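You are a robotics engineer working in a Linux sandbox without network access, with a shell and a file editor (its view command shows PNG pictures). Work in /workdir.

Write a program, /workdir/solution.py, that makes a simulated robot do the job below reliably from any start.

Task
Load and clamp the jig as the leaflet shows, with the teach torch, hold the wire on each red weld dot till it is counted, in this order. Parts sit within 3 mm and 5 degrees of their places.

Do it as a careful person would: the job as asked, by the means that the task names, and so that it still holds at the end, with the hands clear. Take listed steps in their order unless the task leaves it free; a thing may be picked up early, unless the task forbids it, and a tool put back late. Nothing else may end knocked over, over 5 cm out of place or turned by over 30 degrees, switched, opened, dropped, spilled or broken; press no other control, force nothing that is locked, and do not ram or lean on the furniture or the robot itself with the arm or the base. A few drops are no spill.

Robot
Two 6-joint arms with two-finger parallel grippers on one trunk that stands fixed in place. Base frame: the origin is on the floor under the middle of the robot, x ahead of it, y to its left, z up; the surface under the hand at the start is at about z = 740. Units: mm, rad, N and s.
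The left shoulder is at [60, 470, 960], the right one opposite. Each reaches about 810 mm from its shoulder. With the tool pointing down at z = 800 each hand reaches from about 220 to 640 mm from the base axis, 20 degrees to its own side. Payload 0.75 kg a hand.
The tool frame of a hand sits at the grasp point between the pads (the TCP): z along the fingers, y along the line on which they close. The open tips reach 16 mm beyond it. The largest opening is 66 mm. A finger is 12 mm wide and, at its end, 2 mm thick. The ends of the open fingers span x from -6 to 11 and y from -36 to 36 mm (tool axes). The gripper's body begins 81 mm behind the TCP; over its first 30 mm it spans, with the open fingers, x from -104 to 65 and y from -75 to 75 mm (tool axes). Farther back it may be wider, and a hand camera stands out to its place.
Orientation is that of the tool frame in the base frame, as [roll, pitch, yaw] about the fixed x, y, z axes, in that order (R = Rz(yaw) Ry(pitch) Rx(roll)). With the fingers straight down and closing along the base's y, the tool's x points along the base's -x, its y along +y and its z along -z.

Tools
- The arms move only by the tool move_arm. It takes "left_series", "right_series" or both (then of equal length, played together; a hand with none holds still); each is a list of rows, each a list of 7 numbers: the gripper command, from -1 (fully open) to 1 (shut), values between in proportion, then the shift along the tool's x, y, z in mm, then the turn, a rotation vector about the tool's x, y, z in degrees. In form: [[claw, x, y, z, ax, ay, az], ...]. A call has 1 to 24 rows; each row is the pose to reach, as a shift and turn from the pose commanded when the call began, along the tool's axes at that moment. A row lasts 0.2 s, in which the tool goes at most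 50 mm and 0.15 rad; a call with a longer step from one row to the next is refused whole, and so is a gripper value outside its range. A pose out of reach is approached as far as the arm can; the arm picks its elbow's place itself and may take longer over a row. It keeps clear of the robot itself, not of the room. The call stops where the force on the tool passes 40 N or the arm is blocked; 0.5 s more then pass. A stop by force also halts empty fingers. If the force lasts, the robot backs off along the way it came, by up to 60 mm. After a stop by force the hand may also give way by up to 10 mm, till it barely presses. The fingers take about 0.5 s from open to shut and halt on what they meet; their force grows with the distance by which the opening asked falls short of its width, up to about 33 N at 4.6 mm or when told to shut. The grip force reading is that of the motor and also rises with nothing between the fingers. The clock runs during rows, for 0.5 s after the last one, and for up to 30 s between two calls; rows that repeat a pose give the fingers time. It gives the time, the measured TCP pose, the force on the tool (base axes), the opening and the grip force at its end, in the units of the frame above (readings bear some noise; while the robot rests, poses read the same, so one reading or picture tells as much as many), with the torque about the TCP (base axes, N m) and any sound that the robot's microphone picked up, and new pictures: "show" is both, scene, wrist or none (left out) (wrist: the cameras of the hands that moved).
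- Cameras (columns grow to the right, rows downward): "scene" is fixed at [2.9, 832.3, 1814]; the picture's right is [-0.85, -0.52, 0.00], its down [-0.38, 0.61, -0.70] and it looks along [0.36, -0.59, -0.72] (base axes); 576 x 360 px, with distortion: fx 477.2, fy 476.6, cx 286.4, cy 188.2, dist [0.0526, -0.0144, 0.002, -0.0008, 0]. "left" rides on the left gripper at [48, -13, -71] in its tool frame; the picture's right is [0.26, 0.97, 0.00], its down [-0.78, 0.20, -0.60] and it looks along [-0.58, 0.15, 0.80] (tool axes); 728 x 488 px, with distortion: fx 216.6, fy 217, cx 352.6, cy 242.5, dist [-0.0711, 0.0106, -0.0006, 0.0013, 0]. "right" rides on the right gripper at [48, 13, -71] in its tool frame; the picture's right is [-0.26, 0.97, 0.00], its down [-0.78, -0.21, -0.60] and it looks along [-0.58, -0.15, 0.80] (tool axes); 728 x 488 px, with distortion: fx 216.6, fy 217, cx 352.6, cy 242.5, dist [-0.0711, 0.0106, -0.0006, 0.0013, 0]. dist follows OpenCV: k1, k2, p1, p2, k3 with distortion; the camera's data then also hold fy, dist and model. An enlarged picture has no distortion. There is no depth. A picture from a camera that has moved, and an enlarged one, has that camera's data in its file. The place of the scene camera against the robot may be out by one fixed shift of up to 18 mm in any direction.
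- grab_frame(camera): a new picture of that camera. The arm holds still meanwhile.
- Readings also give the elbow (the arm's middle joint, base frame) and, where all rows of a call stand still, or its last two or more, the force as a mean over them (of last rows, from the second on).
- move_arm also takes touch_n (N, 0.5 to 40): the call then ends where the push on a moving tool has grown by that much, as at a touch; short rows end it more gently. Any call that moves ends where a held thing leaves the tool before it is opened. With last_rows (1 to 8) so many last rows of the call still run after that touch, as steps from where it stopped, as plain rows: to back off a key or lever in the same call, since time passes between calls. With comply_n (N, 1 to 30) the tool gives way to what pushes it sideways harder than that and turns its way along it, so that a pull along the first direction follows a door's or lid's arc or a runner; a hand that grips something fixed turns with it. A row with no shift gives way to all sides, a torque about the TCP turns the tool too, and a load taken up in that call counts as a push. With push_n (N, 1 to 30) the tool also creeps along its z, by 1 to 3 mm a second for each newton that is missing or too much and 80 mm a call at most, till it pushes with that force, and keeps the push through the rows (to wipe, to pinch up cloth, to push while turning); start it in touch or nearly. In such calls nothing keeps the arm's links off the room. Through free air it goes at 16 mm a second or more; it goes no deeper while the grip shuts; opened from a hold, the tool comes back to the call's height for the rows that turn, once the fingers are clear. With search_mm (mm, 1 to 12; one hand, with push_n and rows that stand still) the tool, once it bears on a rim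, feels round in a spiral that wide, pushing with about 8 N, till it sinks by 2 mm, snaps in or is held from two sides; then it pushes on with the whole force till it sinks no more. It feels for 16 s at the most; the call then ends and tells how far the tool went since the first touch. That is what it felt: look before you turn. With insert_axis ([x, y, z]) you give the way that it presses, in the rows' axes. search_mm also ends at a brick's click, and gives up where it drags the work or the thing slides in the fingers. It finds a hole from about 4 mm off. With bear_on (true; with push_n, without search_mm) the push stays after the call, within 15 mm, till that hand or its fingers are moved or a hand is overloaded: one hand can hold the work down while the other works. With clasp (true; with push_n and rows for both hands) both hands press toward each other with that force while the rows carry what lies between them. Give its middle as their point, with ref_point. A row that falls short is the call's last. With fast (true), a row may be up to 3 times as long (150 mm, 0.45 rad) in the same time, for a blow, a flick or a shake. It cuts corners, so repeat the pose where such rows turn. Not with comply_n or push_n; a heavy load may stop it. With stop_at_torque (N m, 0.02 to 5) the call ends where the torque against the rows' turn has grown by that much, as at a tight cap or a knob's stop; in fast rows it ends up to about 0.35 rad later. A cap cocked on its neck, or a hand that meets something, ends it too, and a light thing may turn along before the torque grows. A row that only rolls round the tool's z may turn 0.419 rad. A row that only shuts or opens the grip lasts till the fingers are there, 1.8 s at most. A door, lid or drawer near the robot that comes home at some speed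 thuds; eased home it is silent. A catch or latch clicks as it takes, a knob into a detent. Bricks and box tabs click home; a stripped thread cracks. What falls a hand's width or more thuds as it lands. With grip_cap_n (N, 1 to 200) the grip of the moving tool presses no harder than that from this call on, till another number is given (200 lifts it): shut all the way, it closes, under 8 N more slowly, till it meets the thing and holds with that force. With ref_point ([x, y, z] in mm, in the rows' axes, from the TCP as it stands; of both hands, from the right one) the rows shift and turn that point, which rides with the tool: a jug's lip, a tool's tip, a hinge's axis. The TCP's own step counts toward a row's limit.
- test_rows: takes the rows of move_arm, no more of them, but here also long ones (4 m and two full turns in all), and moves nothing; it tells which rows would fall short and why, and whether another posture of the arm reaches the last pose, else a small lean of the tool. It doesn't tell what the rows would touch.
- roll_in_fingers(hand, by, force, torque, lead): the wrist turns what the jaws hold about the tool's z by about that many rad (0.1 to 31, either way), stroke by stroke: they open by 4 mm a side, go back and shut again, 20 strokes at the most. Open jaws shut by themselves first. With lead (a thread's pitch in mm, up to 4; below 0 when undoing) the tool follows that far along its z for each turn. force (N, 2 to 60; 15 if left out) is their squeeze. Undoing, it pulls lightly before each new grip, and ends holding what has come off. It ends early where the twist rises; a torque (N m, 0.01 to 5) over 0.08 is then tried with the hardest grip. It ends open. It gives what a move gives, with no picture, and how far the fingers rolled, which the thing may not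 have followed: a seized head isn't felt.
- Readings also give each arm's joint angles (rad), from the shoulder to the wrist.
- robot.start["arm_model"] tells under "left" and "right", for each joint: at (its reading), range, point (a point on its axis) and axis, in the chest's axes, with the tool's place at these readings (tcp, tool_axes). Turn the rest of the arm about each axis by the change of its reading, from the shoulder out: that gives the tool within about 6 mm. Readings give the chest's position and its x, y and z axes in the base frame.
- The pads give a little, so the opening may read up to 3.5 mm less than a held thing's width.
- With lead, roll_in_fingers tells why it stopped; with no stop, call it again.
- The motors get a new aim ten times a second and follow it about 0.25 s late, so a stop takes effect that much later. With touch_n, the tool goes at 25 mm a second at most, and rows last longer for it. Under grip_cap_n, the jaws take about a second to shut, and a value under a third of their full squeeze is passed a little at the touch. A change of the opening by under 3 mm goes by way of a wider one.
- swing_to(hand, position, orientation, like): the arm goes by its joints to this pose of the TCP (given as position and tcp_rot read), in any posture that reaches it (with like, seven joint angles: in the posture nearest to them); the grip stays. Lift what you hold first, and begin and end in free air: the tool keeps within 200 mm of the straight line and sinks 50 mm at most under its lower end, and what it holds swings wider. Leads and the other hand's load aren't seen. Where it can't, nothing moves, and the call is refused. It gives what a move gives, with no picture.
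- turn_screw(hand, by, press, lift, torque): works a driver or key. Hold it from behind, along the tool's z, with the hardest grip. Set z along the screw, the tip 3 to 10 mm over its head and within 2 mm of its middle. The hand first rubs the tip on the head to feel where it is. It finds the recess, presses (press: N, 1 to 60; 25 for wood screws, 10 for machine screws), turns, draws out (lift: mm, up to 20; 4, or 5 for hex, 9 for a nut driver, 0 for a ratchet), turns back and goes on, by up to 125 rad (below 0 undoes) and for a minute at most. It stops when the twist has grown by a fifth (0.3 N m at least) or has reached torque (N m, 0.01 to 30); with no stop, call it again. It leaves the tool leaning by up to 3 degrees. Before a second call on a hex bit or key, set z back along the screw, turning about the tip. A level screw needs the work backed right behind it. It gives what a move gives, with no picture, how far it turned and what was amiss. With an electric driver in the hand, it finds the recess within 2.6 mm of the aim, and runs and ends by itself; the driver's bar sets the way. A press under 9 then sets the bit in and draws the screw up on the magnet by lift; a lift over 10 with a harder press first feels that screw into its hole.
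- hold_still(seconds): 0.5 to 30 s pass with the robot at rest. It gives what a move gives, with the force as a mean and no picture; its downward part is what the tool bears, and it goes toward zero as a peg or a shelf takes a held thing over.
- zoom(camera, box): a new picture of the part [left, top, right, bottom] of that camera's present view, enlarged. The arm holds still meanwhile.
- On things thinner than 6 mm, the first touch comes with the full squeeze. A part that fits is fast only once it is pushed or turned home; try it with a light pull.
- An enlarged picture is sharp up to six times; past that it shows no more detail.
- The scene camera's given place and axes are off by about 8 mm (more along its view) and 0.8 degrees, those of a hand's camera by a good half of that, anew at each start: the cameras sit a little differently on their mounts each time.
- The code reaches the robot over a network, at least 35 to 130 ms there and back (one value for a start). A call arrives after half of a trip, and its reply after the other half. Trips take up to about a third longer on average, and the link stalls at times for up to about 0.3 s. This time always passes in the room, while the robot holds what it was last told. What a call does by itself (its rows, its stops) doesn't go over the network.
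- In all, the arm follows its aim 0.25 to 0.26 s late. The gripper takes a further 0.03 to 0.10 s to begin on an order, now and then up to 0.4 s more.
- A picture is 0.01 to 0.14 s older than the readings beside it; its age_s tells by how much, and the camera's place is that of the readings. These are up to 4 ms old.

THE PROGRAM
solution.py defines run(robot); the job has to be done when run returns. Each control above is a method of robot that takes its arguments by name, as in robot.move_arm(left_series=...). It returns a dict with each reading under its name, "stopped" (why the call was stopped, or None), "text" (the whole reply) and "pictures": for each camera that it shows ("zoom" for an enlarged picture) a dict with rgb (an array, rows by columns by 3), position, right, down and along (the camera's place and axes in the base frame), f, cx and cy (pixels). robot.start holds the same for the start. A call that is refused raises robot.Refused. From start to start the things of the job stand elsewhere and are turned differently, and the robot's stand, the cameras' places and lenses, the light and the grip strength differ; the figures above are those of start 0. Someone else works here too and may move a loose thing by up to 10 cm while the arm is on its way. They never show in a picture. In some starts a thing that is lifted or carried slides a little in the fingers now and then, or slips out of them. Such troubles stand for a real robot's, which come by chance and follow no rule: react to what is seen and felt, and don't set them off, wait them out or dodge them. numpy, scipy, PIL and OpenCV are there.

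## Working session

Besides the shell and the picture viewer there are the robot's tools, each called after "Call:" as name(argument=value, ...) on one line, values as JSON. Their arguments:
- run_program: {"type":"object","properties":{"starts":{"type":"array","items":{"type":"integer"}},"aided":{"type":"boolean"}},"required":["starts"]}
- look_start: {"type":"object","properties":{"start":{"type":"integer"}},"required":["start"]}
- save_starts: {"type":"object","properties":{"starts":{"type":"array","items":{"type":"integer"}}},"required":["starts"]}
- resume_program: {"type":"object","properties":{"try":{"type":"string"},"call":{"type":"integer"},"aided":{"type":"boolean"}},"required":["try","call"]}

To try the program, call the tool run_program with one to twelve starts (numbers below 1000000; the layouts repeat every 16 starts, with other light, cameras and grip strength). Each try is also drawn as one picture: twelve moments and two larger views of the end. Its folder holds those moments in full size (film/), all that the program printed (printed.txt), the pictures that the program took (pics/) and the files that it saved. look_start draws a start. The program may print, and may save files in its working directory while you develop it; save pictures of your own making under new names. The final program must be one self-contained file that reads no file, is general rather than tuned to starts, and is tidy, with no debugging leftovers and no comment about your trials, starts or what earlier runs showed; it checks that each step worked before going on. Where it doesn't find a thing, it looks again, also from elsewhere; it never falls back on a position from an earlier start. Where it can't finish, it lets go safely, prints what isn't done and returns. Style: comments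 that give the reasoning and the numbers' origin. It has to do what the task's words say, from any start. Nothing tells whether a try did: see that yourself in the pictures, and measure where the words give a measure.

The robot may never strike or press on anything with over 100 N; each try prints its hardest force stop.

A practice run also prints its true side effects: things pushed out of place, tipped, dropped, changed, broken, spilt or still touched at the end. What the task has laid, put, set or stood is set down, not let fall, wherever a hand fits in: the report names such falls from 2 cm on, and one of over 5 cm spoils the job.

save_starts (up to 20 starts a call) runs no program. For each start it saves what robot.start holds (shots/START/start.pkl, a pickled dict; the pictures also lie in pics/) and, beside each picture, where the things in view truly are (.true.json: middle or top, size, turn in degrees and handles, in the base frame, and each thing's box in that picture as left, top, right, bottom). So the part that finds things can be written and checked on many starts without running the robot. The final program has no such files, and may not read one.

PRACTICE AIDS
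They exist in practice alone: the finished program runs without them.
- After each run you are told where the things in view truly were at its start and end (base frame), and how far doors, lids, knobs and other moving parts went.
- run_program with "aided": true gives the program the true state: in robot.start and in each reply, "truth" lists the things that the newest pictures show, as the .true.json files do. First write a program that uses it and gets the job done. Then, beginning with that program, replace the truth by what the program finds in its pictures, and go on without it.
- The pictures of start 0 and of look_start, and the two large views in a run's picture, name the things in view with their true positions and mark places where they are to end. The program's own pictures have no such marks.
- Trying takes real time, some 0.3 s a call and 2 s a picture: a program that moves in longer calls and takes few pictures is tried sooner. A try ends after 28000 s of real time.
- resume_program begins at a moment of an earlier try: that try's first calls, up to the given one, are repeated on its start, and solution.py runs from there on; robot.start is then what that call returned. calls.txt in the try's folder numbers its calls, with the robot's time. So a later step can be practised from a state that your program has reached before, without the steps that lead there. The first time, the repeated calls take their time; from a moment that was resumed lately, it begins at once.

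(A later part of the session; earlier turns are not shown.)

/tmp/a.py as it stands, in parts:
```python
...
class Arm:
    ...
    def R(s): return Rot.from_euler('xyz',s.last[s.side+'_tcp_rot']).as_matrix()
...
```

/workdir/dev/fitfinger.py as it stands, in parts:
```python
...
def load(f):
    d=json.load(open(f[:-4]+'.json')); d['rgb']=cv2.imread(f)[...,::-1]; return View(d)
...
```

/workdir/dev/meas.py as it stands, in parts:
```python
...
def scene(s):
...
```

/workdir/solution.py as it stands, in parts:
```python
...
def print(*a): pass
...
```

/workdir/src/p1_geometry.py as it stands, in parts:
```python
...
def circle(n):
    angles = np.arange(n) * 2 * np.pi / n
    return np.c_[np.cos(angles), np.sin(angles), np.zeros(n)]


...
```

```bash
cd /workdir && cat src/p3_vision.py && cat dev/base.py
```

```text
# ------------------------------------------------------------------ pictures

def sample(image, pixels):
    pixels = pixels.astype(np.float32)
    return cv2.remap(image, pixels[..., 0], pixels[..., 1], cv2.INTER_LINEAR,
                     borderMode=cv2.BORDER_REPLICATE)


class View:
    """A picture, its camera's pose, and the solids of the hand that stand in its way."""

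    def __init__(self, picture):
        self.rgb = np.asarray(picture['rgb'], np.float32)
        self.size = np.array(self.rgb.shape[1::-1])
        self.focal = np.array([picture['f'], picture.get('fy', picture['f'])])
        self.middle = np.array([picture['cx'], picture['cy']]) - 0.5  # given from the pixel's corner
        self.dist = np.array(picture.get('dist', np.zeros(5)), float)
        self.pose = shift(*picture['position'])
        axes = np.array([picture['right'], picture['down'], picture['along']]).T
        self.pose[:3, :3] = Rotation.from_matrix(axes).as_matrix()
        self.hand = []

    @property
    def eye(self):
        return self.pose[:3, 3]

    def project(self, points):
        seen = carry(inverse(self.pose), points)
        x, y = (np.clip(seen[..., k] / np.maximum(seen[..., 2], 1e-3), -9, 9) for k in (0, 1))
        k1, k2, p1, p2, k3 = self.dist
        r2 = x * x + y * y
        gain = 1 + r2 * (k1 + r2 * (k2 + r2 * k3))
        bent = np.stack([x * gain + 2 * p1 * x * y + p2 * (r2 + 2 * x * x),
                         y * gain + 2 * p2 * x * y + p1 * (r2 + 2 * y * y)], -1)
        return bent * self.focal + self.middle

    def rays(self, pixels):
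        flat = ((np.array(pixels, float) - self.middle) / self.focal).reshape(-1, 1, 2)
        flat = cv2.undistortPointsIter(flat, np.eye(3), self.dist, None, None, (3, 40, 1e-7))
        return unit(np.c_[flat[:, 0], np.ones(len(flat))]) @ self.pose[:3, :3].T

    def on_level(self, pixels, z):
        rays = self.rays(pixels)
        return self.eye + rays * ((z - self.eye[2]) / np.minimum(rays[:, 2], -1e-3))[:, None]

    def shows(self, points, solids):
        pixels = self.project(points)
        shown = ((pixels > 3) & (pixels < self.size - 4)).all(1)
        for solid in self.hand + solids:
            shown[shown] = ~solid.hides(points[shown], self.eye)
        return shown

    def contour(self, outline, solids):
        """The samples that this camera sees as a silhouette or as a ring, about 2 px apart."""
        sight = unit(self.eye - outline[:, 0])
        one, other = (outline[:, 2] * sight).sum(1), (outline[:, 3] * sight).sum(1)
        outline = outline[(one * other < 0) | ((one == other) & (one > 0.15))]
        outline = outline[self.shows(outline[:, 0], solids)]
        cells = (self.project(outline[:, 0]) / 2).astype(int)
        return outline[np.unique(cells, axis=0, return_index=True)[1]]

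    def linearise(self, contour, about):
        """Pixels, outward normals, and how the pixels move with a step of the frame `about`."""
        points = contour[:, 0]
        pixels = self.project(points)
        slope = np.stack([self.project(points + e * 0.01) - pixels for e in np.eye(3)], -1) * 100
        normals = unit(np.einsum('nij,nj->ni', slope, contour[:, 1]))[:, ::-1] * (1, -1)
        outward = np.einsum('nij,nj->ni', slope, contour[:, 2] + contour[:, 3])
        flat = (contour[:, 2] == contour[:, 3]).all(1)
        outward[flat] = np.einsum('nij,nj->ni', slope, np.cross(contour[:, 1], contour[:, 2]))[flat]
        normals *= np.sign((normals * outward).sum(1))[:, None]
        axes, arms = about[:3, :3].T, points - about[:3, 3]
        motion = [arms * 0 + a for a in axes] + [np.radians(np.cross(a, arms)) for a in axes]
        return pixels, normals, slope @ np.stack(motion, -1)


def edge_strength(fall, tones):
    """How strongly a fall of colour, from inside to outside, speaks for an edge of these tones."""
    return np.where(tones.any(-1), np.maximum((fall * tones).sum(-1), 0), length(fall) * 0.7)


def search(view, contour, about, spread):
    """The step of `about` that lays a contour best on edges: a grid over 3 sigma of `spread`."""
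    contour = contour[::1 + len(contour) // 160]
    pixels, normals, motion = view.linearise(contour, about)
    root = np.linalg.cholesky(spread)
    _, sizes, ways = np.linalg.svd((motion @ root).reshape(-1, 6) / np.sqrt(len(contour)),
                                   full_matrices=False)
    pitch = 1.2
    while np.prod(2 * np.round(3 * sizes / pitch) + 1) > 6000:
        pitch *= 1.15
    counts = np.round(3 * sizes / pitch).astype(int)
    grid = np.array(list(itertools.product(*[np.arange(-n, n + 1) * 3 / max(n, 1) for n in counts])))
    steps = grid @ ways @ root.T
    places = pixels + (steps @ motion.reshape(-1, 6).T).reshape(len(steps), -1, 2)
    smooth, half = cv2.GaussianBlur(view.rgb, (0, 0), 0.6 * pitch), normals * pitch
    strength = edge_strength(sample(smooth, places - half) - sample(smooth, places + half),
                             contour[:, 4].astype(np.float32))
    # Saturating, so that many faint edges count for more than a few glaring ones.
    score = (strength / (strength + 25)).mean(1) * (1 - 0.012 * (grid ** 2).sum(1))
    return steps[score.argmax()], score.max(), pitch


class Match:
    """A fitted step, what the picture says of it, and the share of the contour found on edges."""

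    def __init__(self, step=np.zeros(6), information=np.zeros((6, 6)), count=0, share=0.0):
        self.step, self.information, self.count, self.share = step, information, count, share


def match(view, outline, own, others, about, spread):
    """Fit an outline to the picture by a step of the frame `about`, of covariance `spread`.

    The solids `own` move with the outline, `others` stay; both may hide parts of it.
    """
    def contour_at(step):
        T = about @ to_pose(step) @ inverse(about)
        seen = view.contour(carry_outline(T, outline), [s.moved(T) for s in own] + others)
        return carry_outline(inverse(T), seen)

    contour = contour_at(np.zeros(6))
    if len(contour) < 10:
        return Match()
    step, _, pitch = search(view, contour, about, spread)
    prior = np.linalg.inv(spread)
    for k, reach in enumerate([2 + 1.5 * pitch, 2 + pitch, 3, 2.5, 2, 2, 2]):
        if k in (0, 3):
            contour = contour_at(step)
            if len(contour) < 10:
                return Match()
        frame = about @ to_pose(step)
        pixels, normals, motion = view.linearise(carry_outline(frame @ inverse(about), contour), frame)
        across = np.arange(-reach - 1, reach + 1.01, 0.25)
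        colours = sample(view.rgb, pixels[:, None] + across[:, None] * normals[:, None])
        strength, across = edge_strength(colours[:, :-6] - colours[:, 6:], contour[:, 4:]), across[3:-3]
        peak = (strength[:, 1:-1] >= strength[:, :-2]) & (strength[:, 1:-1] > strength[:, 2:])
        strength, across = strength[:, 1:-1], across[1:-1]
        best = (strength * peak * np.exp(-(across / reach) ** 2)).argmax(1)
        top = (strength * peak)[np.arange(len(best)), best]
        crest = np.maximum(strength - 0.75 * top[:, None], 1e-9) * (abs(across - across[best, None]) < 1.1)
        miss = crest @ across / crest.sum(1)
        # Grain is about 4 grey levels; a clear edge is good to 0.6 px; far misses are other things.
        weight = top ** 2 / (top ** 2 + 12 ** 2) / (1 + (miss / (0.3 * reach)) ** 2) ** 2 / 0.6 ** 2
        slope = np.einsum('ni,nij->nj', normals, motion)
        information = slope.T * weight @ slope
        change = np.linalg.solve(information + prior, slope.T * weight @ miss - prior @ step)
        step = to_step(to_pose(step) @ to_pose(change))
    found = (top > 8) & (abs(miss) < 0.9)
    return Match(step, information, found.sum(), found.mean())


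def blobs(mask, least):
    _, _, stats, centres = cv2.connectedComponentsWithStats(mask.astype(np.uint8))
    return centres[1:][stats[1:, cv2.CC_STAT_AREA] >= least]


def brass_blobs(view):
    """Brass lacks blue far more than the bench's wood does, and has more green than the red grips."""
    red, green, blue = np.moveaxis(view.rgb, 2, 0)
    return blobs(((green - blue) / (green + blue + 20) > 0.27) & (green > 0.55 * red), 5)
import numpy as np, pickle, time, cv2
from scipy.spatial.transform import Rotation as Rot
np.set_printoptions(suppress=True,linewidth=200,precision=3)
DOWN=np.diag([-1.,1,-1])
def Rx(a): c,s=np.cos(a),np.sin(a); return np.array([[1,0,0],[0,c,-s],[0,s,c]])
def Ry(a): c,s=np.cos(a),np.sin(a); return np.array([[c,0,s],[0,1,0],[-s,0,c]])
def Rz(a): c,s=np.cos(a),np.sin(a); return np.array([[c,-s,0],[s,c,0],[0,0,1]])
rad=np.radians
SH={'left':np.array([60,470,960.]),'right':np.array([60,-470,960.])}
SG={'left':np.array([-1,1,1,-1,1,-1.]),'right':np.ones(6)}
UP=np.array([59.55,0,300]); LF=300.; LT=199.7
def fk(side,q):
    A=Rz(q[0]); B=A@Ry(q[1]); C=A@Ry(q[1]+q[2]); R=C@Rz(q[3])@Ry(q[4])@Rz(q[5])
    return SH[side]+B@UP+C[:,2]*LF+R[:,2]*LT,R
def ik(side,p,R):
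    w=np.array(p)-R[:,2]*LT-SH[side]; q1=np.arctan2(w[1],w[0]); r=np.hypot(w[0],w[1]); d=np.linalg.norm(w)
    L1=np.linalg.norm(UP); off=np.arctan2(UP[0],UP[2])
    c=(d*d-L1*L1-LF*LF)/(2*L1*LF)
    if abs(c)>1: return None
    e=np.arccos(c); q2=np.arctan2(r,w[2])-np.arctan2(LF*np.sin(e),L1+LF*np.cos(e))-off; q3=e+off
    M=(Rz(q1)@Ry(q2+q3)).T@R
    q=np.array([q1,q2,q3,np.arctan2(M[1,2],M[0,2]),np.arccos(np.clip(M[2,2],-1,1)),np.arctan2(M[2,1],-M[2,0])])
    if q2>1.2 or q3<0.35 or q[4]>2.17 or abs(q[5])>3.03 or abs(q[3])>3: return None
    return q
LOG=[]
class Arm:
    def __init__(s,robot,side):
        s.r=robot; s.side=side; s.last=robot.start; s.claw=-1
        s.cp,s.cR=s.p.copy(),s.R.copy()
    @property
    def p(s): return np.array(s.last[s.side+'_position'])
    @property
    def R(s): return Rot.from_euler('xyz',s.last[s.side+'_tcp_rot']).as_matrix()
    @property
    def q(s): return np.array(s.last[s.side+'_joint angles'])[[0,1,3,4,5,6]]*SG[s.side]
    def rows(s,poses,**kw):
        while poses:
            part,poses=poses[:24],poses[24:]
            rows=[[float(x) for x in [s.claw,*(s.cR.T@(p-s.cp)),*np.degrees(Rot.from_matrix(s.cR.T@R).as_rotvec())]] for p,R in part]
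            s.last=s.r.move_arm(**{s.side+'_series':rows},**({} if poses else kw))
            s.cp,s.cR=part[-1]
            LOG.append(dict(side=s.side,cp=s.cp,cR=s.cR,rep=s.last,wall=time.time()))
        qc=ik(s.side,s.cp,s.cR)
        print(s.side,'t',s.last['time'],'cmd',s.cp.round(1),'err',(s.p-s.cp).round(1),'qerr',None if qc is None else np.degrees(s.q-qc).round(2),s.last['stopped'],s.last[s.side+'_contact_force'],s.last[s.side+'_opening'])
        return s.last
    def go(s,p,R,step=35,**kw):
        p=np.array(p,float); rv=Rot.from_matrix(s.cR.T@R).as_rotvec()
        n=int(max(1,np.ceil(np.linalg.norm(p-s.cp)/step),np.ceil(np.linalg.norm(rv)/0.13)))
        return s.rows([(s.cp+(p-s.cp)*k/n,s.cR@Rot.from_rotvec(rv*k/n).as_matrix()) for k in list(range(1,n+1))+[n]],**kw)
    def swing(s,p,R):
        s.last=s.r.swing_to(hand=s.side,position=[float(x) for x in p],orientation=[float(x) for x in Rot.from_matrix(R).as_euler('xyz')])
        s.cp,s.cR=np.array(p,float),R
        LOG.append(dict(side=s.side,cp=s.cp,cR=s.cR,rep=s.last,wall=time.time()))
    def zoom_at(s,P,k):
        c0=s.r.start['pictures'][s.side]; p0=np.array(s.r.start[s.side+'_position']); R0=Rot.from_euler('xyz',s.r.start[s.side+'_tcp_rot']).as_matrix()
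        X=np.array([c0['right'],c0['down'],c0['along']])@(R0@s.R.T@(np.array(P)-s.p)+p0-c0['position'])
        u=cv2.projectPoints(X[None],np.zeros(3),np.zeros(3),np.array([[c0['f'],0,c0['cx']],[0,c0['fy'],c0['cy']],[0,0,1]]),c0['dist'])[0].ravel()
        w,h=364/k,244/k; u=np.clip(u,[w,h],[728-w,488-h])
        box=[int(u[0]-w),int(u[1]-h),int(u[0]+w),int(u[1]+h)]
        r=s.r.zoom(camera=s.side,box=box); LOG.append(dict(side=s.side,zoom=box,rep=r,at=s.last,wall=time.time())); return r
def save(): pickle.dump(LOG,open('log.pkl','wb'))
```

```bash
cd /workdir && cat dev/fitjig.py && cat dev/fitarm.py
```

```text
from cam import *
import glob
from scipy.optimize import least_squares
from scipy.ndimage import map_coordinates
from scipy.spatial import cKDTree
# each stop: normal axis, face coordinate, sign of body direction, centre along, length
AX=[0,0,1,1,1,1]; SGN=[1,-1,1,1,-1,1]
g0=np.array([70.5,107,20, 44.5,81,16, 130.5,57.5,18, 130.5,31,12, 104.5,31,12, 13,31,12, 8,4,12,6.])
def stops(g):
    th,top,h,h0=g[18:]; V=[]
    for k in range(6):
        f,c,l=g[3*k:3*k+3]
        v=np.array([[f+SGN[k]*a,c+e*l/2,z] for a,z in [(0,0),(0,h0),(th-top,h),(th,h),(th,0)] for e in (-1,1)])
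        if AX[k]: v=v[:,[1,0,2]]
        for sx in(-1,1):
            for sy in(-1,1): V.append(v*[sx,sy,1]+[0,0,756])
    return np.array(V)
def init(c):
    C=stops(g0).mean(1); u,m=brass_blobs(c,10); v=c.ray(u); d=C-c.p; dist=np.linalg.norm(d,axis=1); d/=dist[:,None]
    pr=np.argwhere(v@d.T>np.cos(rad(9))); best=(0,None)
    rng=np.random.default_rng(0)
    if len(pr)<4: return 0
    for _ in range(3000):
        (a,b),(e,f)=pr[rng.integers(len(pr),size=2)]
        if a==e or b==f or abs(np.arccos(v[a]@v[e])/np.arccos(d[b]@d[f])-1)>0.08: continue
        r=Rot.align_vectors(d[[b,f]],v[[a,e]])[0]
        if r.magnitude()>rad(9): continue
        E=np.linalg.norm(r.apply(v)[:,None]-d,axis=2)*dist; sc=np.maximum(0,1-E.min(0)/7).sum()
        if sc>best[0]: best=(sc,E)
    if best[1] is None: return 0
    E=best[1]; ok=E.min(0)<6; uu=u[E.argmin(0)[ok]]
    x=least_squares(lambda x:np.r_[(c.proj(C[ok],c.p+x[:3],Rot.from_rotvec(x[3:]).as_matrix()@c.R)-uu).ravel(),x[:3]/5],np.zeros(6),loss='soft_l1').x
    c.p=c.p+x[:3]; c.R=Rot.from_rotvec(x[3:]).as_matrix()@c.R
    return ok.sum()
def edges(c,V,rng):
    f=cv2.GaussianBlur(c.im.astype(np.float32),(0,0),0.6); F=(f[...,1]-f[...,0])/(f[...,1]+f[...,0]+40)
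    out=[]
    for k,v in enumerate(V):
        if ((v-c.p)@c.R[:,2]).min()<20: continue
        u=c.proj(v)
        if u.min()<5 or u[:,0].max()>722 or u[:,1].max()>479: continue
        h=cv2.convexHull(u.astype(np.float32),returnPoints=False).ravel()
        for a,b in zip(h,np.roll(h,-1)):
            l=np.linalg.norm(u[a]-u[b])
            if l<5: continue
            n=(u[b]-u[a])[::-1]*[1,-1]/l; n*=np.sign(n@(u[a]-u.mean(0)))
            for t in np.linspace(0,1,min(int(l/5),4)+2)[1:-1]:
                q=u[a]*(1-t)+u[b]*t; s=np.arange(-rng,rng+.1,.25); pr=map_coordinates(F,(q+s[:,None]*n).T[::-1],order=1); gr=pr[:-4]-pr[4:]; i=gr.argmax()
                if gr[i]>0.05 and 0<i<len(gr)-1:
                    w=np.maximum(gr-gr[i]*.6,0)*(abs(np.arange(len(gr))-i)<7); out.append((k,a,b,t,*n,n@q+(w@s[2:-2])/w.sum()))
    return np.array(out)
if __name__=='__main__':
    cams=[]
    for f in sorted(glob.glob('runs/004_start11/pics/*zoom.png')+glob.glob('runs/005_start27/pics/00*zoom.png'))+['runs/002_start0/pics/007_zoom.png']:
        c=Cam(f); c.p=c.p-([480,-240,0] if 'start0' not in f else [480,-40,0]); c.p0,c.R0=c.p,c.R; n=init(c)
        if n>=5: cams.append(c)
    g=g0.copy()
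    for rng in (8,6,4,3,3):
        Es=[edges(c,stops(g),rng) for c in cams]
        def res(x):
            V=stops(x[:22]); r=[(x[:22]-g0)*.01,[(x[6]-130.5)*100]]
            for i,(c,E) in enumerate(zip(cams,Es)):
                y=x[22+6*i:28+6*i]; k,a,b=E[:,:3].astype(int).T; X=V[k,a]*(1-E[:,3:4])+V[k,b]*E[:,3:4]
                r+=[(c.proj(X,c.p+y[:3],Rot.from_rotvec(y[3:]/200).as_matrix()@c.R)*E[:,4:6]).sum(1)-E[:,6],y*.01]
            return np.concatenate(r)
        s=least_squares(res,np.r_[g,np.zeros(6*len(cams))],loss='cauchy',f_scale=rng/6,max_nfev=25); g=s.x[:22]
        for i,c in enumerate(cams):
            y=s.x[22+6*i:28+6*i]; c.p=c.p+y[:3]; c.R=Rot.from_rotvec(y[3:]/200).as_matrix()@c.R
    print(np.median(abs(s.fun)),g[:18].reshape(6,3).round(2).tolist(),g[18:])
    for c,E in zip(cams,Es): print(c.name[5:],len(E),(c.p-c.p0).round(1),np.degrees(Rot.from_matrix(c.R@c.R0.T).as_rotvec()).round(2))
    pickle.dump({c.name:(c.p,c.R) for c in cams},open('dev/cams.pkl','wb'))
from fitfinger import *
P=pickle.load(open('dev/poses2.pkl','rb'))
import base
def chain(q):
    q=np.degrees(q); A=turn('z',q[0]); B=A@turn('y',q[1]); C=B@shift(59.55,0,300)@turn('y',q[2]); D=C@shift(z=200)@turn('z',q[3]); E=D@shift(z=100)@turn('y',q[4]); F=E@shift(z=104.7)@turn('z',q[5])
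    return [A,B,C,D,E,F,F@shift(z=95)]
def torque(q):
    Fs=chain(q); ms=[(1,.8,(20,0,200)),(2,.32,(0,0,105)),(3,.41,(0,0,51)),(4,.12,(0,0,50)),(5,.6,(-15,0,-10))]
    return np.array([sum(np.cross(carry(Fs[k],c)-Fs[j][:3,3],(0,0,-9.81e-3*m))@Fs[j][:3,[2,1,1,2,1,2][j]] for k,m,c in ms if k>=j) for j in range(6)])
def run(sig,noise,show=False):
    allr=[]; X=[]
    for (s,side),ds in P.items():
        for d in ds:
            q=base.ik(side,d['tp'],d['tR']); d['qq']=d['q'] if q is None else q; d['tau']=torque(d['qq']); e=np.degrees(d['qq']-d['qc'])-[.04,1.3,.3,0,-.07,-.1]; d['dir']=-np.clip(e/[.12,1.2,.45,.2,.3,.25],-1,1)
        def pred(x,d): return shift(*(base.SH[side]-d['J']))@to_pose(x[:6])@chain(d['qq']+np.radians(x[6:12]+x[12:18]*d['tau']+x[18:24]*d['dir']+x[30:36]*(d['qq']-[0,.3,1.5,0,1,0])))[-1]
        def err(x,d): return to_step(inverse(d['C'])@pred(x,d)@d['M']@to_pose(x[24:30]))
        W=[np.linalg.cholesky(np.linalg.inv(np.linalg.inv(d['H'])+np.diag(np.array(noise)**2))).T for d in ds]
        r=least_squares(lambda z:np.concatenate([z]+[w@err(z*sig,d) for w,d in zip(W,ds)]),np.zeros(36),loss='soft_l1',f_scale=2); x=r.x*sig; X.append(np.r_[x,r.cost])
        for d in ds:
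            T=d['C']@inverse(d['M']@to_pose(x[24:30])); Tp=pred(x,d); A=turn('z',np.degrees(d['qq'][0]))[:3,:3].T
            allr.append(np.r_[A@(T-Tp)[:3,3],A@to_step(T@inverse(Tp))[3:]])
    X=np.array(X); print('cost',X[:,-1].sum().round(),'rms',np.std(allr,0),'mad',1.48*np.median(np.abs(allr),0))
    if show:
        for n,i in zip(('base','off','flex','lash','mount','gain'),range(0,36,6)): print(n,X[:,i:i+6].mean(0),X[:,i:i+6].std(0))
    return X
z=[1e-3]*6; n=[.3,.3,.3,.08,.08,.08]
run(np.r_[z,[2]*6,z,z,[1,1,1,.3,.3,.3],z],n)
run(np.r_[z,[2]*6,[0.001,.3,.5,2,2,4],z,[1,1,1,.3,.3,.3],z],n,True)
run(np.r_[z,[2]*6,[0.001,.3,.5,2,2,4],[.3]*6,[1,1,1,.3,.3,.3],z],n,True)
X=run(np.r_[[10,10,10,.5,.5,.01],[2]*6,[0.001,.3,.5,2,2,4],[.3]*6,[2,2,2,1,1,1],[1]*6],n,True)
```

View /workdir/start0/pics/000_scene.png

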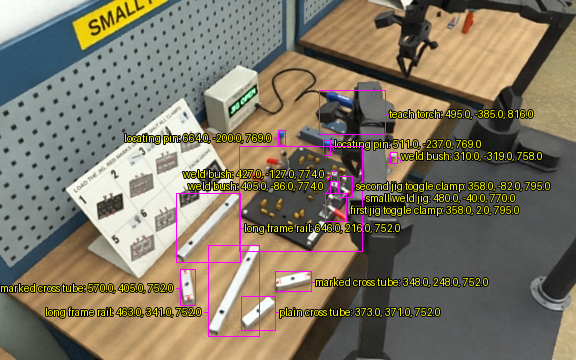

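```bash
cd /workdir && ls shots/0 shots/0/pics && python3 -c "
import json,glob
d=json.load(open(glob.glob('shots/0/pics/*scene.true.json')[0])) if glob.glob('shots/0/pics/*scene.true.json') else None
print(json.dumps(d)[:2500])
"; cat dev/fitbench.py; cat dev/fitfinger.py | head -40; cat dev/meas.py
```

```text
shots/0:
pics
start.pkl

shots/0/pics:
000_left.json
000_left.png
000_left.true.json
000_right.json
000_right.png
000_right.true.json
000_scene.json
000_scene.png
000_scene.true.json
{"time_s": 0.0, "things": [{"name": "long frame rail", "centre": [646.0, 216.0, 752.0], "size": [260.0, 25.0, 25.0], "yaw": -90.0, "tilt": 0, "foot_top_z": [740.0, 765.0], "box": [176, 193, 240, 262]}, {"name": "long frame rail", "centre": [463.0, 341.0, 752.0], "size": [260.0, 25.0, 25.0], "yaw": -78.0, "tilt": 0, "foot_top_z": [740.0, 765.0], "box": [208, 245, 259, 336]}, {"name": "marked cross tube", "centre": [348.0, 248.0, 752.0], "size": [89.0, 25.0, 25.0], "yaw": 48.0, "tilt": 0, "foot_top_z": [740.0, 765.0], "box": [275, 271, 311, 291]}, {"name": "plain cross tube", "centre": [373.0, 371.0, 752.0], "size": [89.0, 25.0, 25.0], "yaw": 76.0, "tilt": 0, "foot_top_z": [740.0, 765.0], "box": [241, 296, 275, 330]}, {"name": "marked cross tube", "centre": [570.0, 405.0, 752.0], "size": [89.0, 25.0, 25.0], "yaw": -43.0, "tilt": 0, "foot_top_z": [740.0, 765.0], "box": [180, 269, 195, 305]}, {"name": "weld bush", "centre": [405.0, -86.0, 774.0], "size": [20.0, 20.0, 36.0], "yaw": 90.0, "tilt": 0, "foot_top_z": [756.0, 792.0], "box": [330, 181, 338, 193]}, {"name": "weld bush", "centre": [453.0, -456.0, 758.0], "size": [20.0, 20.0, 36.0], "yaw": 53.0, "tilt": 0, "foot_top_z": [740.0, 776.0]}, {"name": "weld bush", "centre": [427.0, -127.0, 774.0], "size": [20.0, 20.0, 36.0], "yaw": -12.0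, "tilt": 0, "foot_top_z": [756.0, 792.0], "box": [331, 171, 337, 181]}, {"name": "weld bush", "centre": [310.0, -319.0, 758.0], "size": [20.0, 20.0, 36.0], "yaw": 92.0, "tilt": 0, "foot_top_z": [740.0, 776.0], "box": [390, 152, 397, 163]}, {"name": "locating pin", "centre": [517.0, -456.0, 769.0], "size": [20.0, 20.0, 58.0], "yaw": -117.0, "tilt": 0, "foot_top_z": [740.0, 798.0]}, {"name": "locating pin", "centre": [664.0, -200.0, 769.0], "size": [20.0, 20.0, 58.0], "yaw": -30.0, "tilt": 0, "foot_top_z": [740.0, 798.0], "box": [278, 130, 285, 145]}, {"name": "locating pin", "centre": [511.0, -237.0, 769.0], "size": [20.0, 20.0, 58.0], "yaw": -41.0, "tilt": 0, "foot_top_z": [740.0, 798.0], "box": [323, 140, 330, 155]}, {"name": "teach torch", "centre": [495.0, -385.0, 816.0], "size": [257.0, 28.0, 114.0], "yaw": -180.0, "tilt": 0, "foot_top_z": [759.0, 873.0], "handles": [[520.0, -385.0, 858.0]], "box": [319, 90, 385, 134]}, {"name": "small weld jig", "centre": [480.0, -40.0, 770.0], "size": [350.0, 244.0, 60.0], "yaw": -90.0, "tilt": 0, "foot_top_z": [740.0, 800.0], "box": [239, 146, 362, 251]}, {"name": "first jig toggle clamp", "centre": [358.0, 2.0, 795.0], "handles": [[336
from fitfinger import *
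P=pickle.load(open('dev/poses.pkl','rb'))
STOPS=[(0,70.6,1,110,22),(0,44.4,-1,82,16),(1,130.6,1,57.5,18),(1,130.6,1,31,12),(1,104.4,-1,31,12),(1,13.1,1,31,12)]
g0=np.array([121.1,174, 8.8,4.7,13.6,5.6, -164,144,-252.2,-217.2,779.2, 45,-10,6,5, 84.7,111.2,17.3,762, 107.9,161.8,6.4])
def model(g):
    px,py,th,top,h,h0,rx0,rx1,ry0,ry1,rz,pitch,hx,hr,pr,c0,c1,cy,cz,bx,by,br=g
    Vs=[(list(itertools.product((-px,px),(-py,py),(740,756))),DARK,8)]
    for ax,f,sg,c,l in STOPS:
        v=np.array([[f+sg*a,c+e*l/2,756+z] for a,z in [(0,0),(0,h0),(th-top,h),(th,h),(th,0)] for e in (-1,1)])
        if ax: v=v[:,[1,0,2]]
        Vs+=[(v*(a,b,1),BRASS,5) for a in(-1,1) for b in(-1,1)]
    Vs+=[(list(itertools.product((rx0,rx1),(ry0,ry1),(740,rz))),SLATE,8)]
    Vs+=[(list(itertools.product((a*c0,a*c1),(b*42-cy,b*42+cy),(756,cz))),(.5,.5,.5),5) for a in(-1,1) for b in(-1,1)]
    rings=[ring((hx+k*pitch,(ry0+ry1)/2,rz),hr,DARK) for k in range(-3,4)]+[ring((0,k*117.5,756),pr,DARK) for k in(-1,0,1)]+[ring((a*bx,b*by,757),br,(.5,.5,.5)) for a in(-1,1) for b in(-1,1)]
    return [(np.array(v,float),t,s) for v,t,s in Vs],np.concatenate(rings)
extra=[box((a*88,a*116),(b*42-11,b*42+11),(759,840)) for a in(-1,1) for b in(-1,1)]+[box((a*110,a*165),(b*42-9,b*42+9),(768,793)) for a in(-1,1) for b in(-1,1)]
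gf=np.array([16.81,-1.5,8.44,1.84,0.08,-15.95,16.95,19.63,3.96])
views=[]
for k,ds in P.items():
    M=None
    for d in ds:
        v=load(d['f']); T=shift(*d['tp']); T[:3,:3]=d['tR']; M0=inverse(T)@v.pose; d['M0']=M0; d['T']=T
        if M is None:
            v.pose=M0; S,o=fo(gf,66); m=match(v,o,S,[],M0,np.diag(np.array([3,3,4.5,.4,.4,.4])**2)); M=M0@inverse(to_pose(m.step))
        v.pose=shift(*(d['p']-d['J'])); v.pose[:3,:3]=d['R']; d['M']=M
        v.hand=[Solid([(x,s*(33+y),z) for z,xs,ys in((18,(-3,10),(-1,3)),(-50,(-27,33),(3,27)),(-80,(-27,30),(3,27))) for x in xs for y in ys]).moved(v.pose@inverse(M)) for s in(-1,1)]
        v.d=d; views.append(v)
g=g0.copy()
for it,reach in enumerate((4,3,2.5,2,2,2,2,2,2,2)):
    Vs,rings=model(g); S=[Solid(*v) for v in Vs]; o=outline_of(S,rings); dP=np.zeros((len(o),3,len(g))); idx=[]
    for si,s in enumerate(S):
        V=s.corners
        for p in s.outline[:,0]:
            D=length(V-p); E=D[:,None]+D-length(V[:,None]-V); a,b=np.unravel_index(E.argmin(),E.shape); idx.append((si,a,b,D[a]/(D[a]+D[b])))
    for j in range(len(g)):
        W,r2=model(g+np.eye(len(g))[j]); dP[:,:,j]=np.r_[[W[si][0][a]*(1-t)+W[si][0][b]*t for si,a,b,t in idx],r2[:,0]]-o[:,0]
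    o=np.concatenate([o,np.arange(len(o))[:,None,None]*np.ones((1,1,3))],1)
    H=np.eye(len(g))*.01; B=np.zeros(len(g)); keep=[]
    for v in views:
        ct=v.contour(o,S+extra); u,n,mo=v.linearise(ct,v.pose); rc=np.where((ct[:,4]==BRASS).all(1),2,reach)
        ac=np.arange(-reach-1,reach+1.1,.25); col=sample(v.rgb,u[:,None]+ac[:,None]*n[:,None]); st=edge_strength(col[:,:-6]-col[:,6:],ct[:,4:5])*(abs(ac[3:-3])<=rc[:,None]); miss=ac[3:-3][st.argmax(1)]; w=(st.max(1)>12)/(1+(miss/(.35*rc))**2)**2/(.3*rc)**2
        A=-np.einsum('ni,nij->nj',n,mo); G=np.einsum('ni,nij->nj',-A[:,:3]@v.pose[:3,:3].T,dP[ct[:,5,0].astype(int)])
        Hc=A.T*w@A; Hi=np.linalg.inv(Hc+np.eye(6)*.01); C=G.T*w@A; bc=A.T*w@miss; H+=G.T*w@G-C@Hi@C.T; B+=G.T*w@miss-C@Hi@bc; keep.append((Hi,C,bc)); v.d['H']=Hc
    x=np.linalg.solve(H,B); g=g+x
    for v,(Hi,C,bc) in zip(views,keep): v.pose=v.pose@to_pose(Hi@(bc-C.T@x)); v.d['C']=v.pose
    print(g)
pickle.dump(P,open('dev/poses2.pkl','wb'))
ims=[]
for v in (views[5],views[50]):
    im=np.ascontiguousarray(v.rgb[...,::-1].astype(np.uint8))
    for u in v.project(v.contour(o,S+extra)[:,0]): im[int(u[1]+.5),int(u[0]+.5)]=(0,255,0)
    ims.append(im)
cv2.imwrite('v/a.png',np.hstack(ims))
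import sys,glob,pickle,json
exec(open('/workdir/src/p1_geometry.py').read()); exec(open('/workdir/src/p3_vision.py').read())
np.set_printoptions(suppress=True,linewidth=200,precision=2)
def load(f):
    d=json.load(open(f[:-4]+'.json')); d['rgb']=cv2.imread(f)[...,::-1]; return View(d)
def tool(rep,side):
    T=shift(*rep[side+'_position']); T[:3,:3]=Rotation.from_euler('xyz',rep[side+'_tcp_rot']).as_matrix(); return T
g0=np.array([16,1.5,10,2.2,0.0, -10,20,13,0.5])
def verts(g,op,s):
    zt,xa,xb,t0,y0,xc,xd,t1,y1=g
    return np.array([(x,s*(op/2+y),zt) for x in(xa,xb) for y in(y0,t0)]+[(x,s*(op/2+y),-25) for x in(xc,xd) for y in(y1,t1)])
def fo(g,op):
    S=[Solid(verts(g,op,s),DARK,1.5) for s in(-1,1)]; o=outline_of(S); return S,o[o[:,0,2]>-20]
if __name__=='__main__':
    cams={}
    for s in range(16):
        d=pickle.load(open(f'shots/{s}/start.pkl','rb'))
        for side in('left','right'):
            fs=[(f'shots/{s}/pics/000_{side}.png',66)]
            if s in(1,2,3) and side=='left': fs+=list(zip(sorted(glob.glob(f'runs/005_start{s}/pics/*left.png'))[1:4],(50,33,19.9)))
            if s in(7,9,5,2): fs+=[(f,66) for f in sorted(glob.glob(f'runs/006_start{s}/pics/*{side}.png'))[1:3]]
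            vs=[(load(f),op) for f,op in fs]; M=inverse(tool(d,side))@vs[0][0].pose
            cams[s,side]=[M,vs,np.zeros(6)]
    for side in('left','right'):
        Ms=[c[0] for k,c in cams.items() if k[1]==side]; M=Ms[0]@to_pose(np.mean([to_step(inverse(Ms[0])@m) for m in Ms],0)); print(side,to_step(M))
        for k,c in cams.items():
            if k[1]==side: c[0]=M
    sig=np.array([3,3,3,.4,.4,.4]); g=g0.copy()
    for it in range(5):
        rows=[]
        for k,c in cams.items():
            v,op=c[1][0]; v.pose=c[0]; S,o=fo(g,op); m=match(v,o,S,[],c[0],np.diag(sig**2)); c[2]=to_step(inverse(to_pose(m.step))); c.append(m.share)
        N=len(cams); H=np.diag(np.r_[np.ones(9)/5**2,np.tile(1/sig**2,N)]); b=-H@np.r_[g-g0,np.concatenate([c[2] for c in cams.values()])]
        for i,(k,c) in enumerate(cams.items()):
            for v,op in c[1]:
                v.pose=c[0]@to_pose(c[2]); S,o=fo(g,op); ct=v.contour(o,S); u,n,mo=v.linearise(ct,v.pose)
                ac=np.arange(-8,8.1,.25); col=sample(v.rgb,u[:,None]+ac[:,None]*n[:,None]); st=edge_strength(col[:,:-6]-col[:,6:],ct[:,4:]); miss=ac[3:-3][st.argmax(1)]; w=(st.max(1)>30)/(1+(miss/(3/(it+1)))**2)**2/1.5**2
                A=np.zeros((len(u),9+6*N)); A[:,9+6*i:15+6*i]=-np.einsum('ni,nij->nj',n,mo)
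                for r,p in enumerate(ct[:,0]):
                    s=np.sign(p[1]); V=verts(g,op,s); D=length(V-p); E=D[:,None]+D-length(V[:,None]-V); a,bb=np.unravel_index(E.argmin(),E.shape); t=D[a]/(D[a]+D[bb])
from poses import *
def scene(s):
    L=pickle.load(open(f'runs/006_start{s}/log.pkl','rb'))
    J=np.array([t['centre'] for t in L[0]['rep']['truth'] if t['name']=='small weld jig'][0]); J[2]=0
    cs=[Cam(f) for f in sorted(glob.glob(f'runs/006_start{s}/pics/*zoom.png'))]
    for c in cs: c.p=c.p-J
    c=cs[1]; p0=c.p.copy(); init(c)
    for rng in (4,3,2):
        E=edges(c,V,rng); k,a,b=E[:,:3].astype(int).T; X=V[k,a]*(1-E[:,3:4])+V[k,b]*E[:,3:4]
        y=least_squares(lambda y:np.r_[(c.proj(X,c.p+y[:3],Rot.from_rotvec(y[3:]/200).as_matrix()@c.R)*E[:,4:6]).sum(1)-E[:,6],(c.p+y[:3]-p0)/8],np.zeros(6),loss='soft_l1',f_scale=.4).x
        c.p=c.p+y[:3]; c.R=Rot.from_rotvec(y[3:]/200).as_matrix()@c.R
    for d in cs: d.p,d.R=c.p,c.R
    return cs,J
def rect(c,ax,val,ra,rb,k,step):
    a,b=np.meshgrid(np.arange(ra[0],ra[1],np.sign(ra[1]-ra[0])/k),np.arange(rb[0],rb[1],np.sign(rb[1]-rb[0])/k)); o=a*0+val
    X=np.stack({2:[b,a,o],1:[a,o,b],0:[o,a,b]}[ax],-1); u=c.proj(X).astype(np.float32)
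    im=cv2.remap(c.im,u[...,0],u[...,1],cv2.INTER_CUBIC); g=im.copy()
    for t in np.arange(np.ceil(min(ra)/step)*step,max(ra),step): x=int(abs(t-ra[0])*k); cv2.line(g,(x,0),(x,9999),(0,255,0)); cv2.putText(im,'%d'%t,(x+1,10),0,.35,(255,255,0)); cv2.putText(g,'%d'%t,(x+1,10),0,.35,(255,255,0))
    for t in np.arange(np.ceil(min(rb)/step)*step,max(rb),step): x=int(abs(t-rb[0])*k); cv2.line(g,(0,x),(9999,x),(0,255,0)); cv2.putText(im,'%d'%t,(0,x-1),0,.35,(255,255,0)); cv2.putText(g,'%d'%t,(0,x-1),0,.35,(255,255,0))
    return cv2.addWeighted(im,.7,g,.3,0)
sys.path.insert(0,'/workdir')
from sheet import sheet
if __name__=='__main__':
    c7,_=scene(7); c5,_=scene(5)
    P=pickle.load(open('dev/cams.pkl','rb')); f='runs/005_start27/pics/006_zoom.png'; c=Cam(f); c.p,c.R=P[f]
    t=Cam('runs/005_start27/pics/011_zoom.png'); t.p=t.p-[480,-240,0]+[0,0,-2]; t.R=Rot.from_rotvec(rad([-.5,-1.2,1.2])).as_matrix()@t.R
    sheet([rect(c,1,-42,(-180,-40),(850,745),5,10),rect(c7[2],1,-345,(-130,150),(900,700),2.5,20),rect(c7[1],2,756,(190,-190),(140,-140),1.85,20),rect(c7[3],2,740,(-140,-420),(180,-180),1.45,20)],'v/a.png',2)
```

```bash
cd /workdir && ls runs/007_start10 runs/006_start7 && cat runs/007_start10/calls.txt | head -5; python3 - <<'E'
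import pickle
L=pickle.load(open('runs/006_start7/log.pkl','rb'))
for l in L[:3]:
    print(l.keys()); print(l['rep']['text'])
E
```

```text
runs/006_start7:
calls.txt
film
film.png
log.pkl
pics
printed.txt
solution.py

runs/007_start10:
calls.txt
film
film.png
log.pkl
pics
printed.txt
solution.py
1 1.6 s swing_to
2 2.6 s move_arm
3 3.4 s move_arm
4 4.2 s move_arm
5 5.0 s move_arm
dict_keys(['side', 'rep', 'wall'])
time: 0.0
left_position: [318.6, 155.2, 1051.6]
left_tcp_rot: [3.131, -0.007, 3.141]
left_contact_force: [0.1, -0.6, 0.2]
left_wrist_torque: [0.04, -0.01, -0.01]
left_opening: 66.0
left_grasp_force: 0.0
left_joint angles: [0.883, 0.171, 0.0, 1.381, 0.0, 1.602, 0.883]
left_elbow: [130.1, 384.9, 1244.9]
right_position: [340.1, -98.2, 1036.8]
right_tcp_rot: [-3.131, -0.007, -3.14]
right_contact_force: [0.3, 1.0, -0.3]
right_wrist_torque: [-0.01, 0.01, 0.0]
right_opening: 66.0
right_grasp_force: 0.1
right_joint angles: [0.925, 0.389, 0.0, 1.11, 0.0, 1.655, 0.922]
right_elbow: [162.2, -335.0, 1214.9]
chest position: [-0.1, -0.1, 959.9]
chest axes: [[1.0, 0.0004, 0.0], [-0.0004, 1.0, 0.0], [0.0, 0.0, 1.0]]
dict_keys(['side', 'cp', 'cR', 'rep', 'wall'])
time: 1.4
left_position: [202.0, 198.9, 991.9]
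left_tcp_rot: [3.138, -0.031, 2.101]
left_contact_force: [8.0, -12.6, 2.9]
left_wrist_torque: [0.19, 0.23, 0.04]
left_opening: 66.0
left_grasp_force: 0.1
left_joint angles: [1.091, -0.126, 0.0, 1.946, -0.002, 1.354, 0.049]
left_elbow: [70.0, 450.9, 1264.9]
right_position: [339.7, -98.7, 1037.1]
right_tcp_rot: [-3.129, -0.009, -3.14]
right_contact_force: [-7.3, -10.6, -6.9]
right_wrist_torque: [0.23, -0.25, -0.01]
right_opening: 66.0
right_grasp_force: 0.2
right_joint angles: [0.925, 0.389, 0.0, 1.11, 0.0, 1.66, 0.922]
right_elbow: [162.2, -335.0, 1214.9]
chest position: [-0.1, -0.1, 959.9]
chest axes: [[1.0, 0.0, 0.0], [0.0, 1.0, 0.0], [0.0, 0.0, 1.0]]
dict_keys(['side', 'cp', 'cR', 'rep', 'wall'])
time: 3.1
left_position: [200.6, 199.4, 990.8]
left_tcp_rot: [3.136, -0.03, 2.098]
left_contact_force: [8.6, -12.8, 2.3]
left_wrist_torque: [0.25, 0.16, 0.07]
left_opening: 66.0
left_grasp_force: 0.0
left_joint angles: [1.093, -0.129, 0.0, 1.95, -0.003, 1.351, 0.049]
left_elbow: [69.2, 451.9, 1265.0]
right_position: [202.3, -199.5, 991.7]
right_tcp_rot: [3.142, -0.03, -2.098]
right_contact_force: [7.0, 12.5, 2.5]
right_wrist_torque: [-0.32, 0.03, -0.01]
right_opening: 66.0
right_grasp_force: 0.1
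right_joint angles: [1.086, -0.127, 0.0, 1.948, 0.002, 1.353, 0.042]
right_elbow: [70.0, -450.9, 1264.9]
chest position: [-0.1, -0.1, 959.9]
chest axes: [[1.0, 0.0, 0.0], [0.0, 1.0, 0.0], [0.0, 0.0, 1.0]]
```

```bash
cd /workdir && cat > dev/layouts.py <<'E'
import json,glob,numpy as np,cv2
def things(s):
    out=[]
    for f in sorted(glob.glob(f'/workdir/shots/{s}/pics/*.true.json')):
        for t in json.load(open(f))['things']:
            if not any(o['name']==t['name'] and o.get('centre')==t.get('centre') for o in out): out.append(t)
    return out
if __name__=='__main__':
    ims=[]
    k=0.36
    for s in range(16):
        im=np.full((int(800*k),int(1300*k),3),255,np.uint8)
        P=lambda x,y:(int((650-y)*k),int((950-x)*k))
        T=things(s); J=[t for t in T if t['name']=='small weld jig'][0]['centre']
        for sy in(470,-470):
            cv2.circle(im,P(60,sy),int(595*k),(200,200,255),1); cv2.circle(im,P(60,sy),int(690*k),(200,255,200),1)
        txt=[]
        for t in T:
            if 'size' not in t: continue
            c=np.array(t['centre'][:2]); a=np.radians(t['yaw']); R=np.array([[np.cos(a),-np.sin(a)],[np.sin(a),np.cos(a)]])
            pts=[P(*(c+R@(np.array(t['size'][:2])/2*e))) for e in((1,1),(1,-1),(-1,-1),(-1,1))]
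            col={'weld bush':(0,140,0),'locating pin':(255,0,0),'marked cross tube':(0,0,255)}.get(t['name'],(0,0,0))
            if t['name'] in('weld bush','locating pin'): cv2.circle(im,P(*c),4,col if t['tilt']<20 else (255,0,255),-1)
            else: cv2.polylines(im,[np.array(pts)],True,col,1)
        cv2.putText(im,str(s)+' n=%d'%sum(t['name'] in('weld bush','locating pin','marked cross tube','plain cross tube','long frame rail') for t in T),(3,14),0,.5,(0,0,0)); cv2.rectangle(im,(0,0),(im.shape[1]-1,im.shape[0]-1),(128,128,128)); ims.append(im)
    cv2.imwrite('/workdir/v/layouts.png',np.vstack([np.hstack(ims[i:i+4]) for i in range(0,16,4)]))
    print(sorted({t['name'] for s in range(16) for t in things(s)}))
    for s in range(16):
        print(s,[ (t['name'],t['centre'],t['yaw'],t['tilt']) for t in things(s) if t.get('tilt',0)>5])
E
python3 dev/layouts.py
```

```text
['first jig toggle clamp', 'fourth jig toggle clamp', 'locating pin', 'long frame rail', 'marked cross tube', 'plain cross tube', 'second jig toggle clamp', 'small weld jig', 'teach torch', 'weld bush']
0 []
1 [('weld bush', [536.0, -150.0, 765.0], 87.0, 80)]
2 [('weld bush', [500.0, -323.0, 749.0], 161.0, 80)]
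3 []
4 []
5 []
6 []
7 []
8 []
9 []
10 [('weld bush', [575.0, 34.0, 749.0], 106.0, 80)]
11 [('weld bush', [671.0, -358.0, 749.0], -4.0, 80)]
12 []
13 [('weld bush', [648.0, -141.0, 749.0], 0.0, 80)]
14 []
15 []
```

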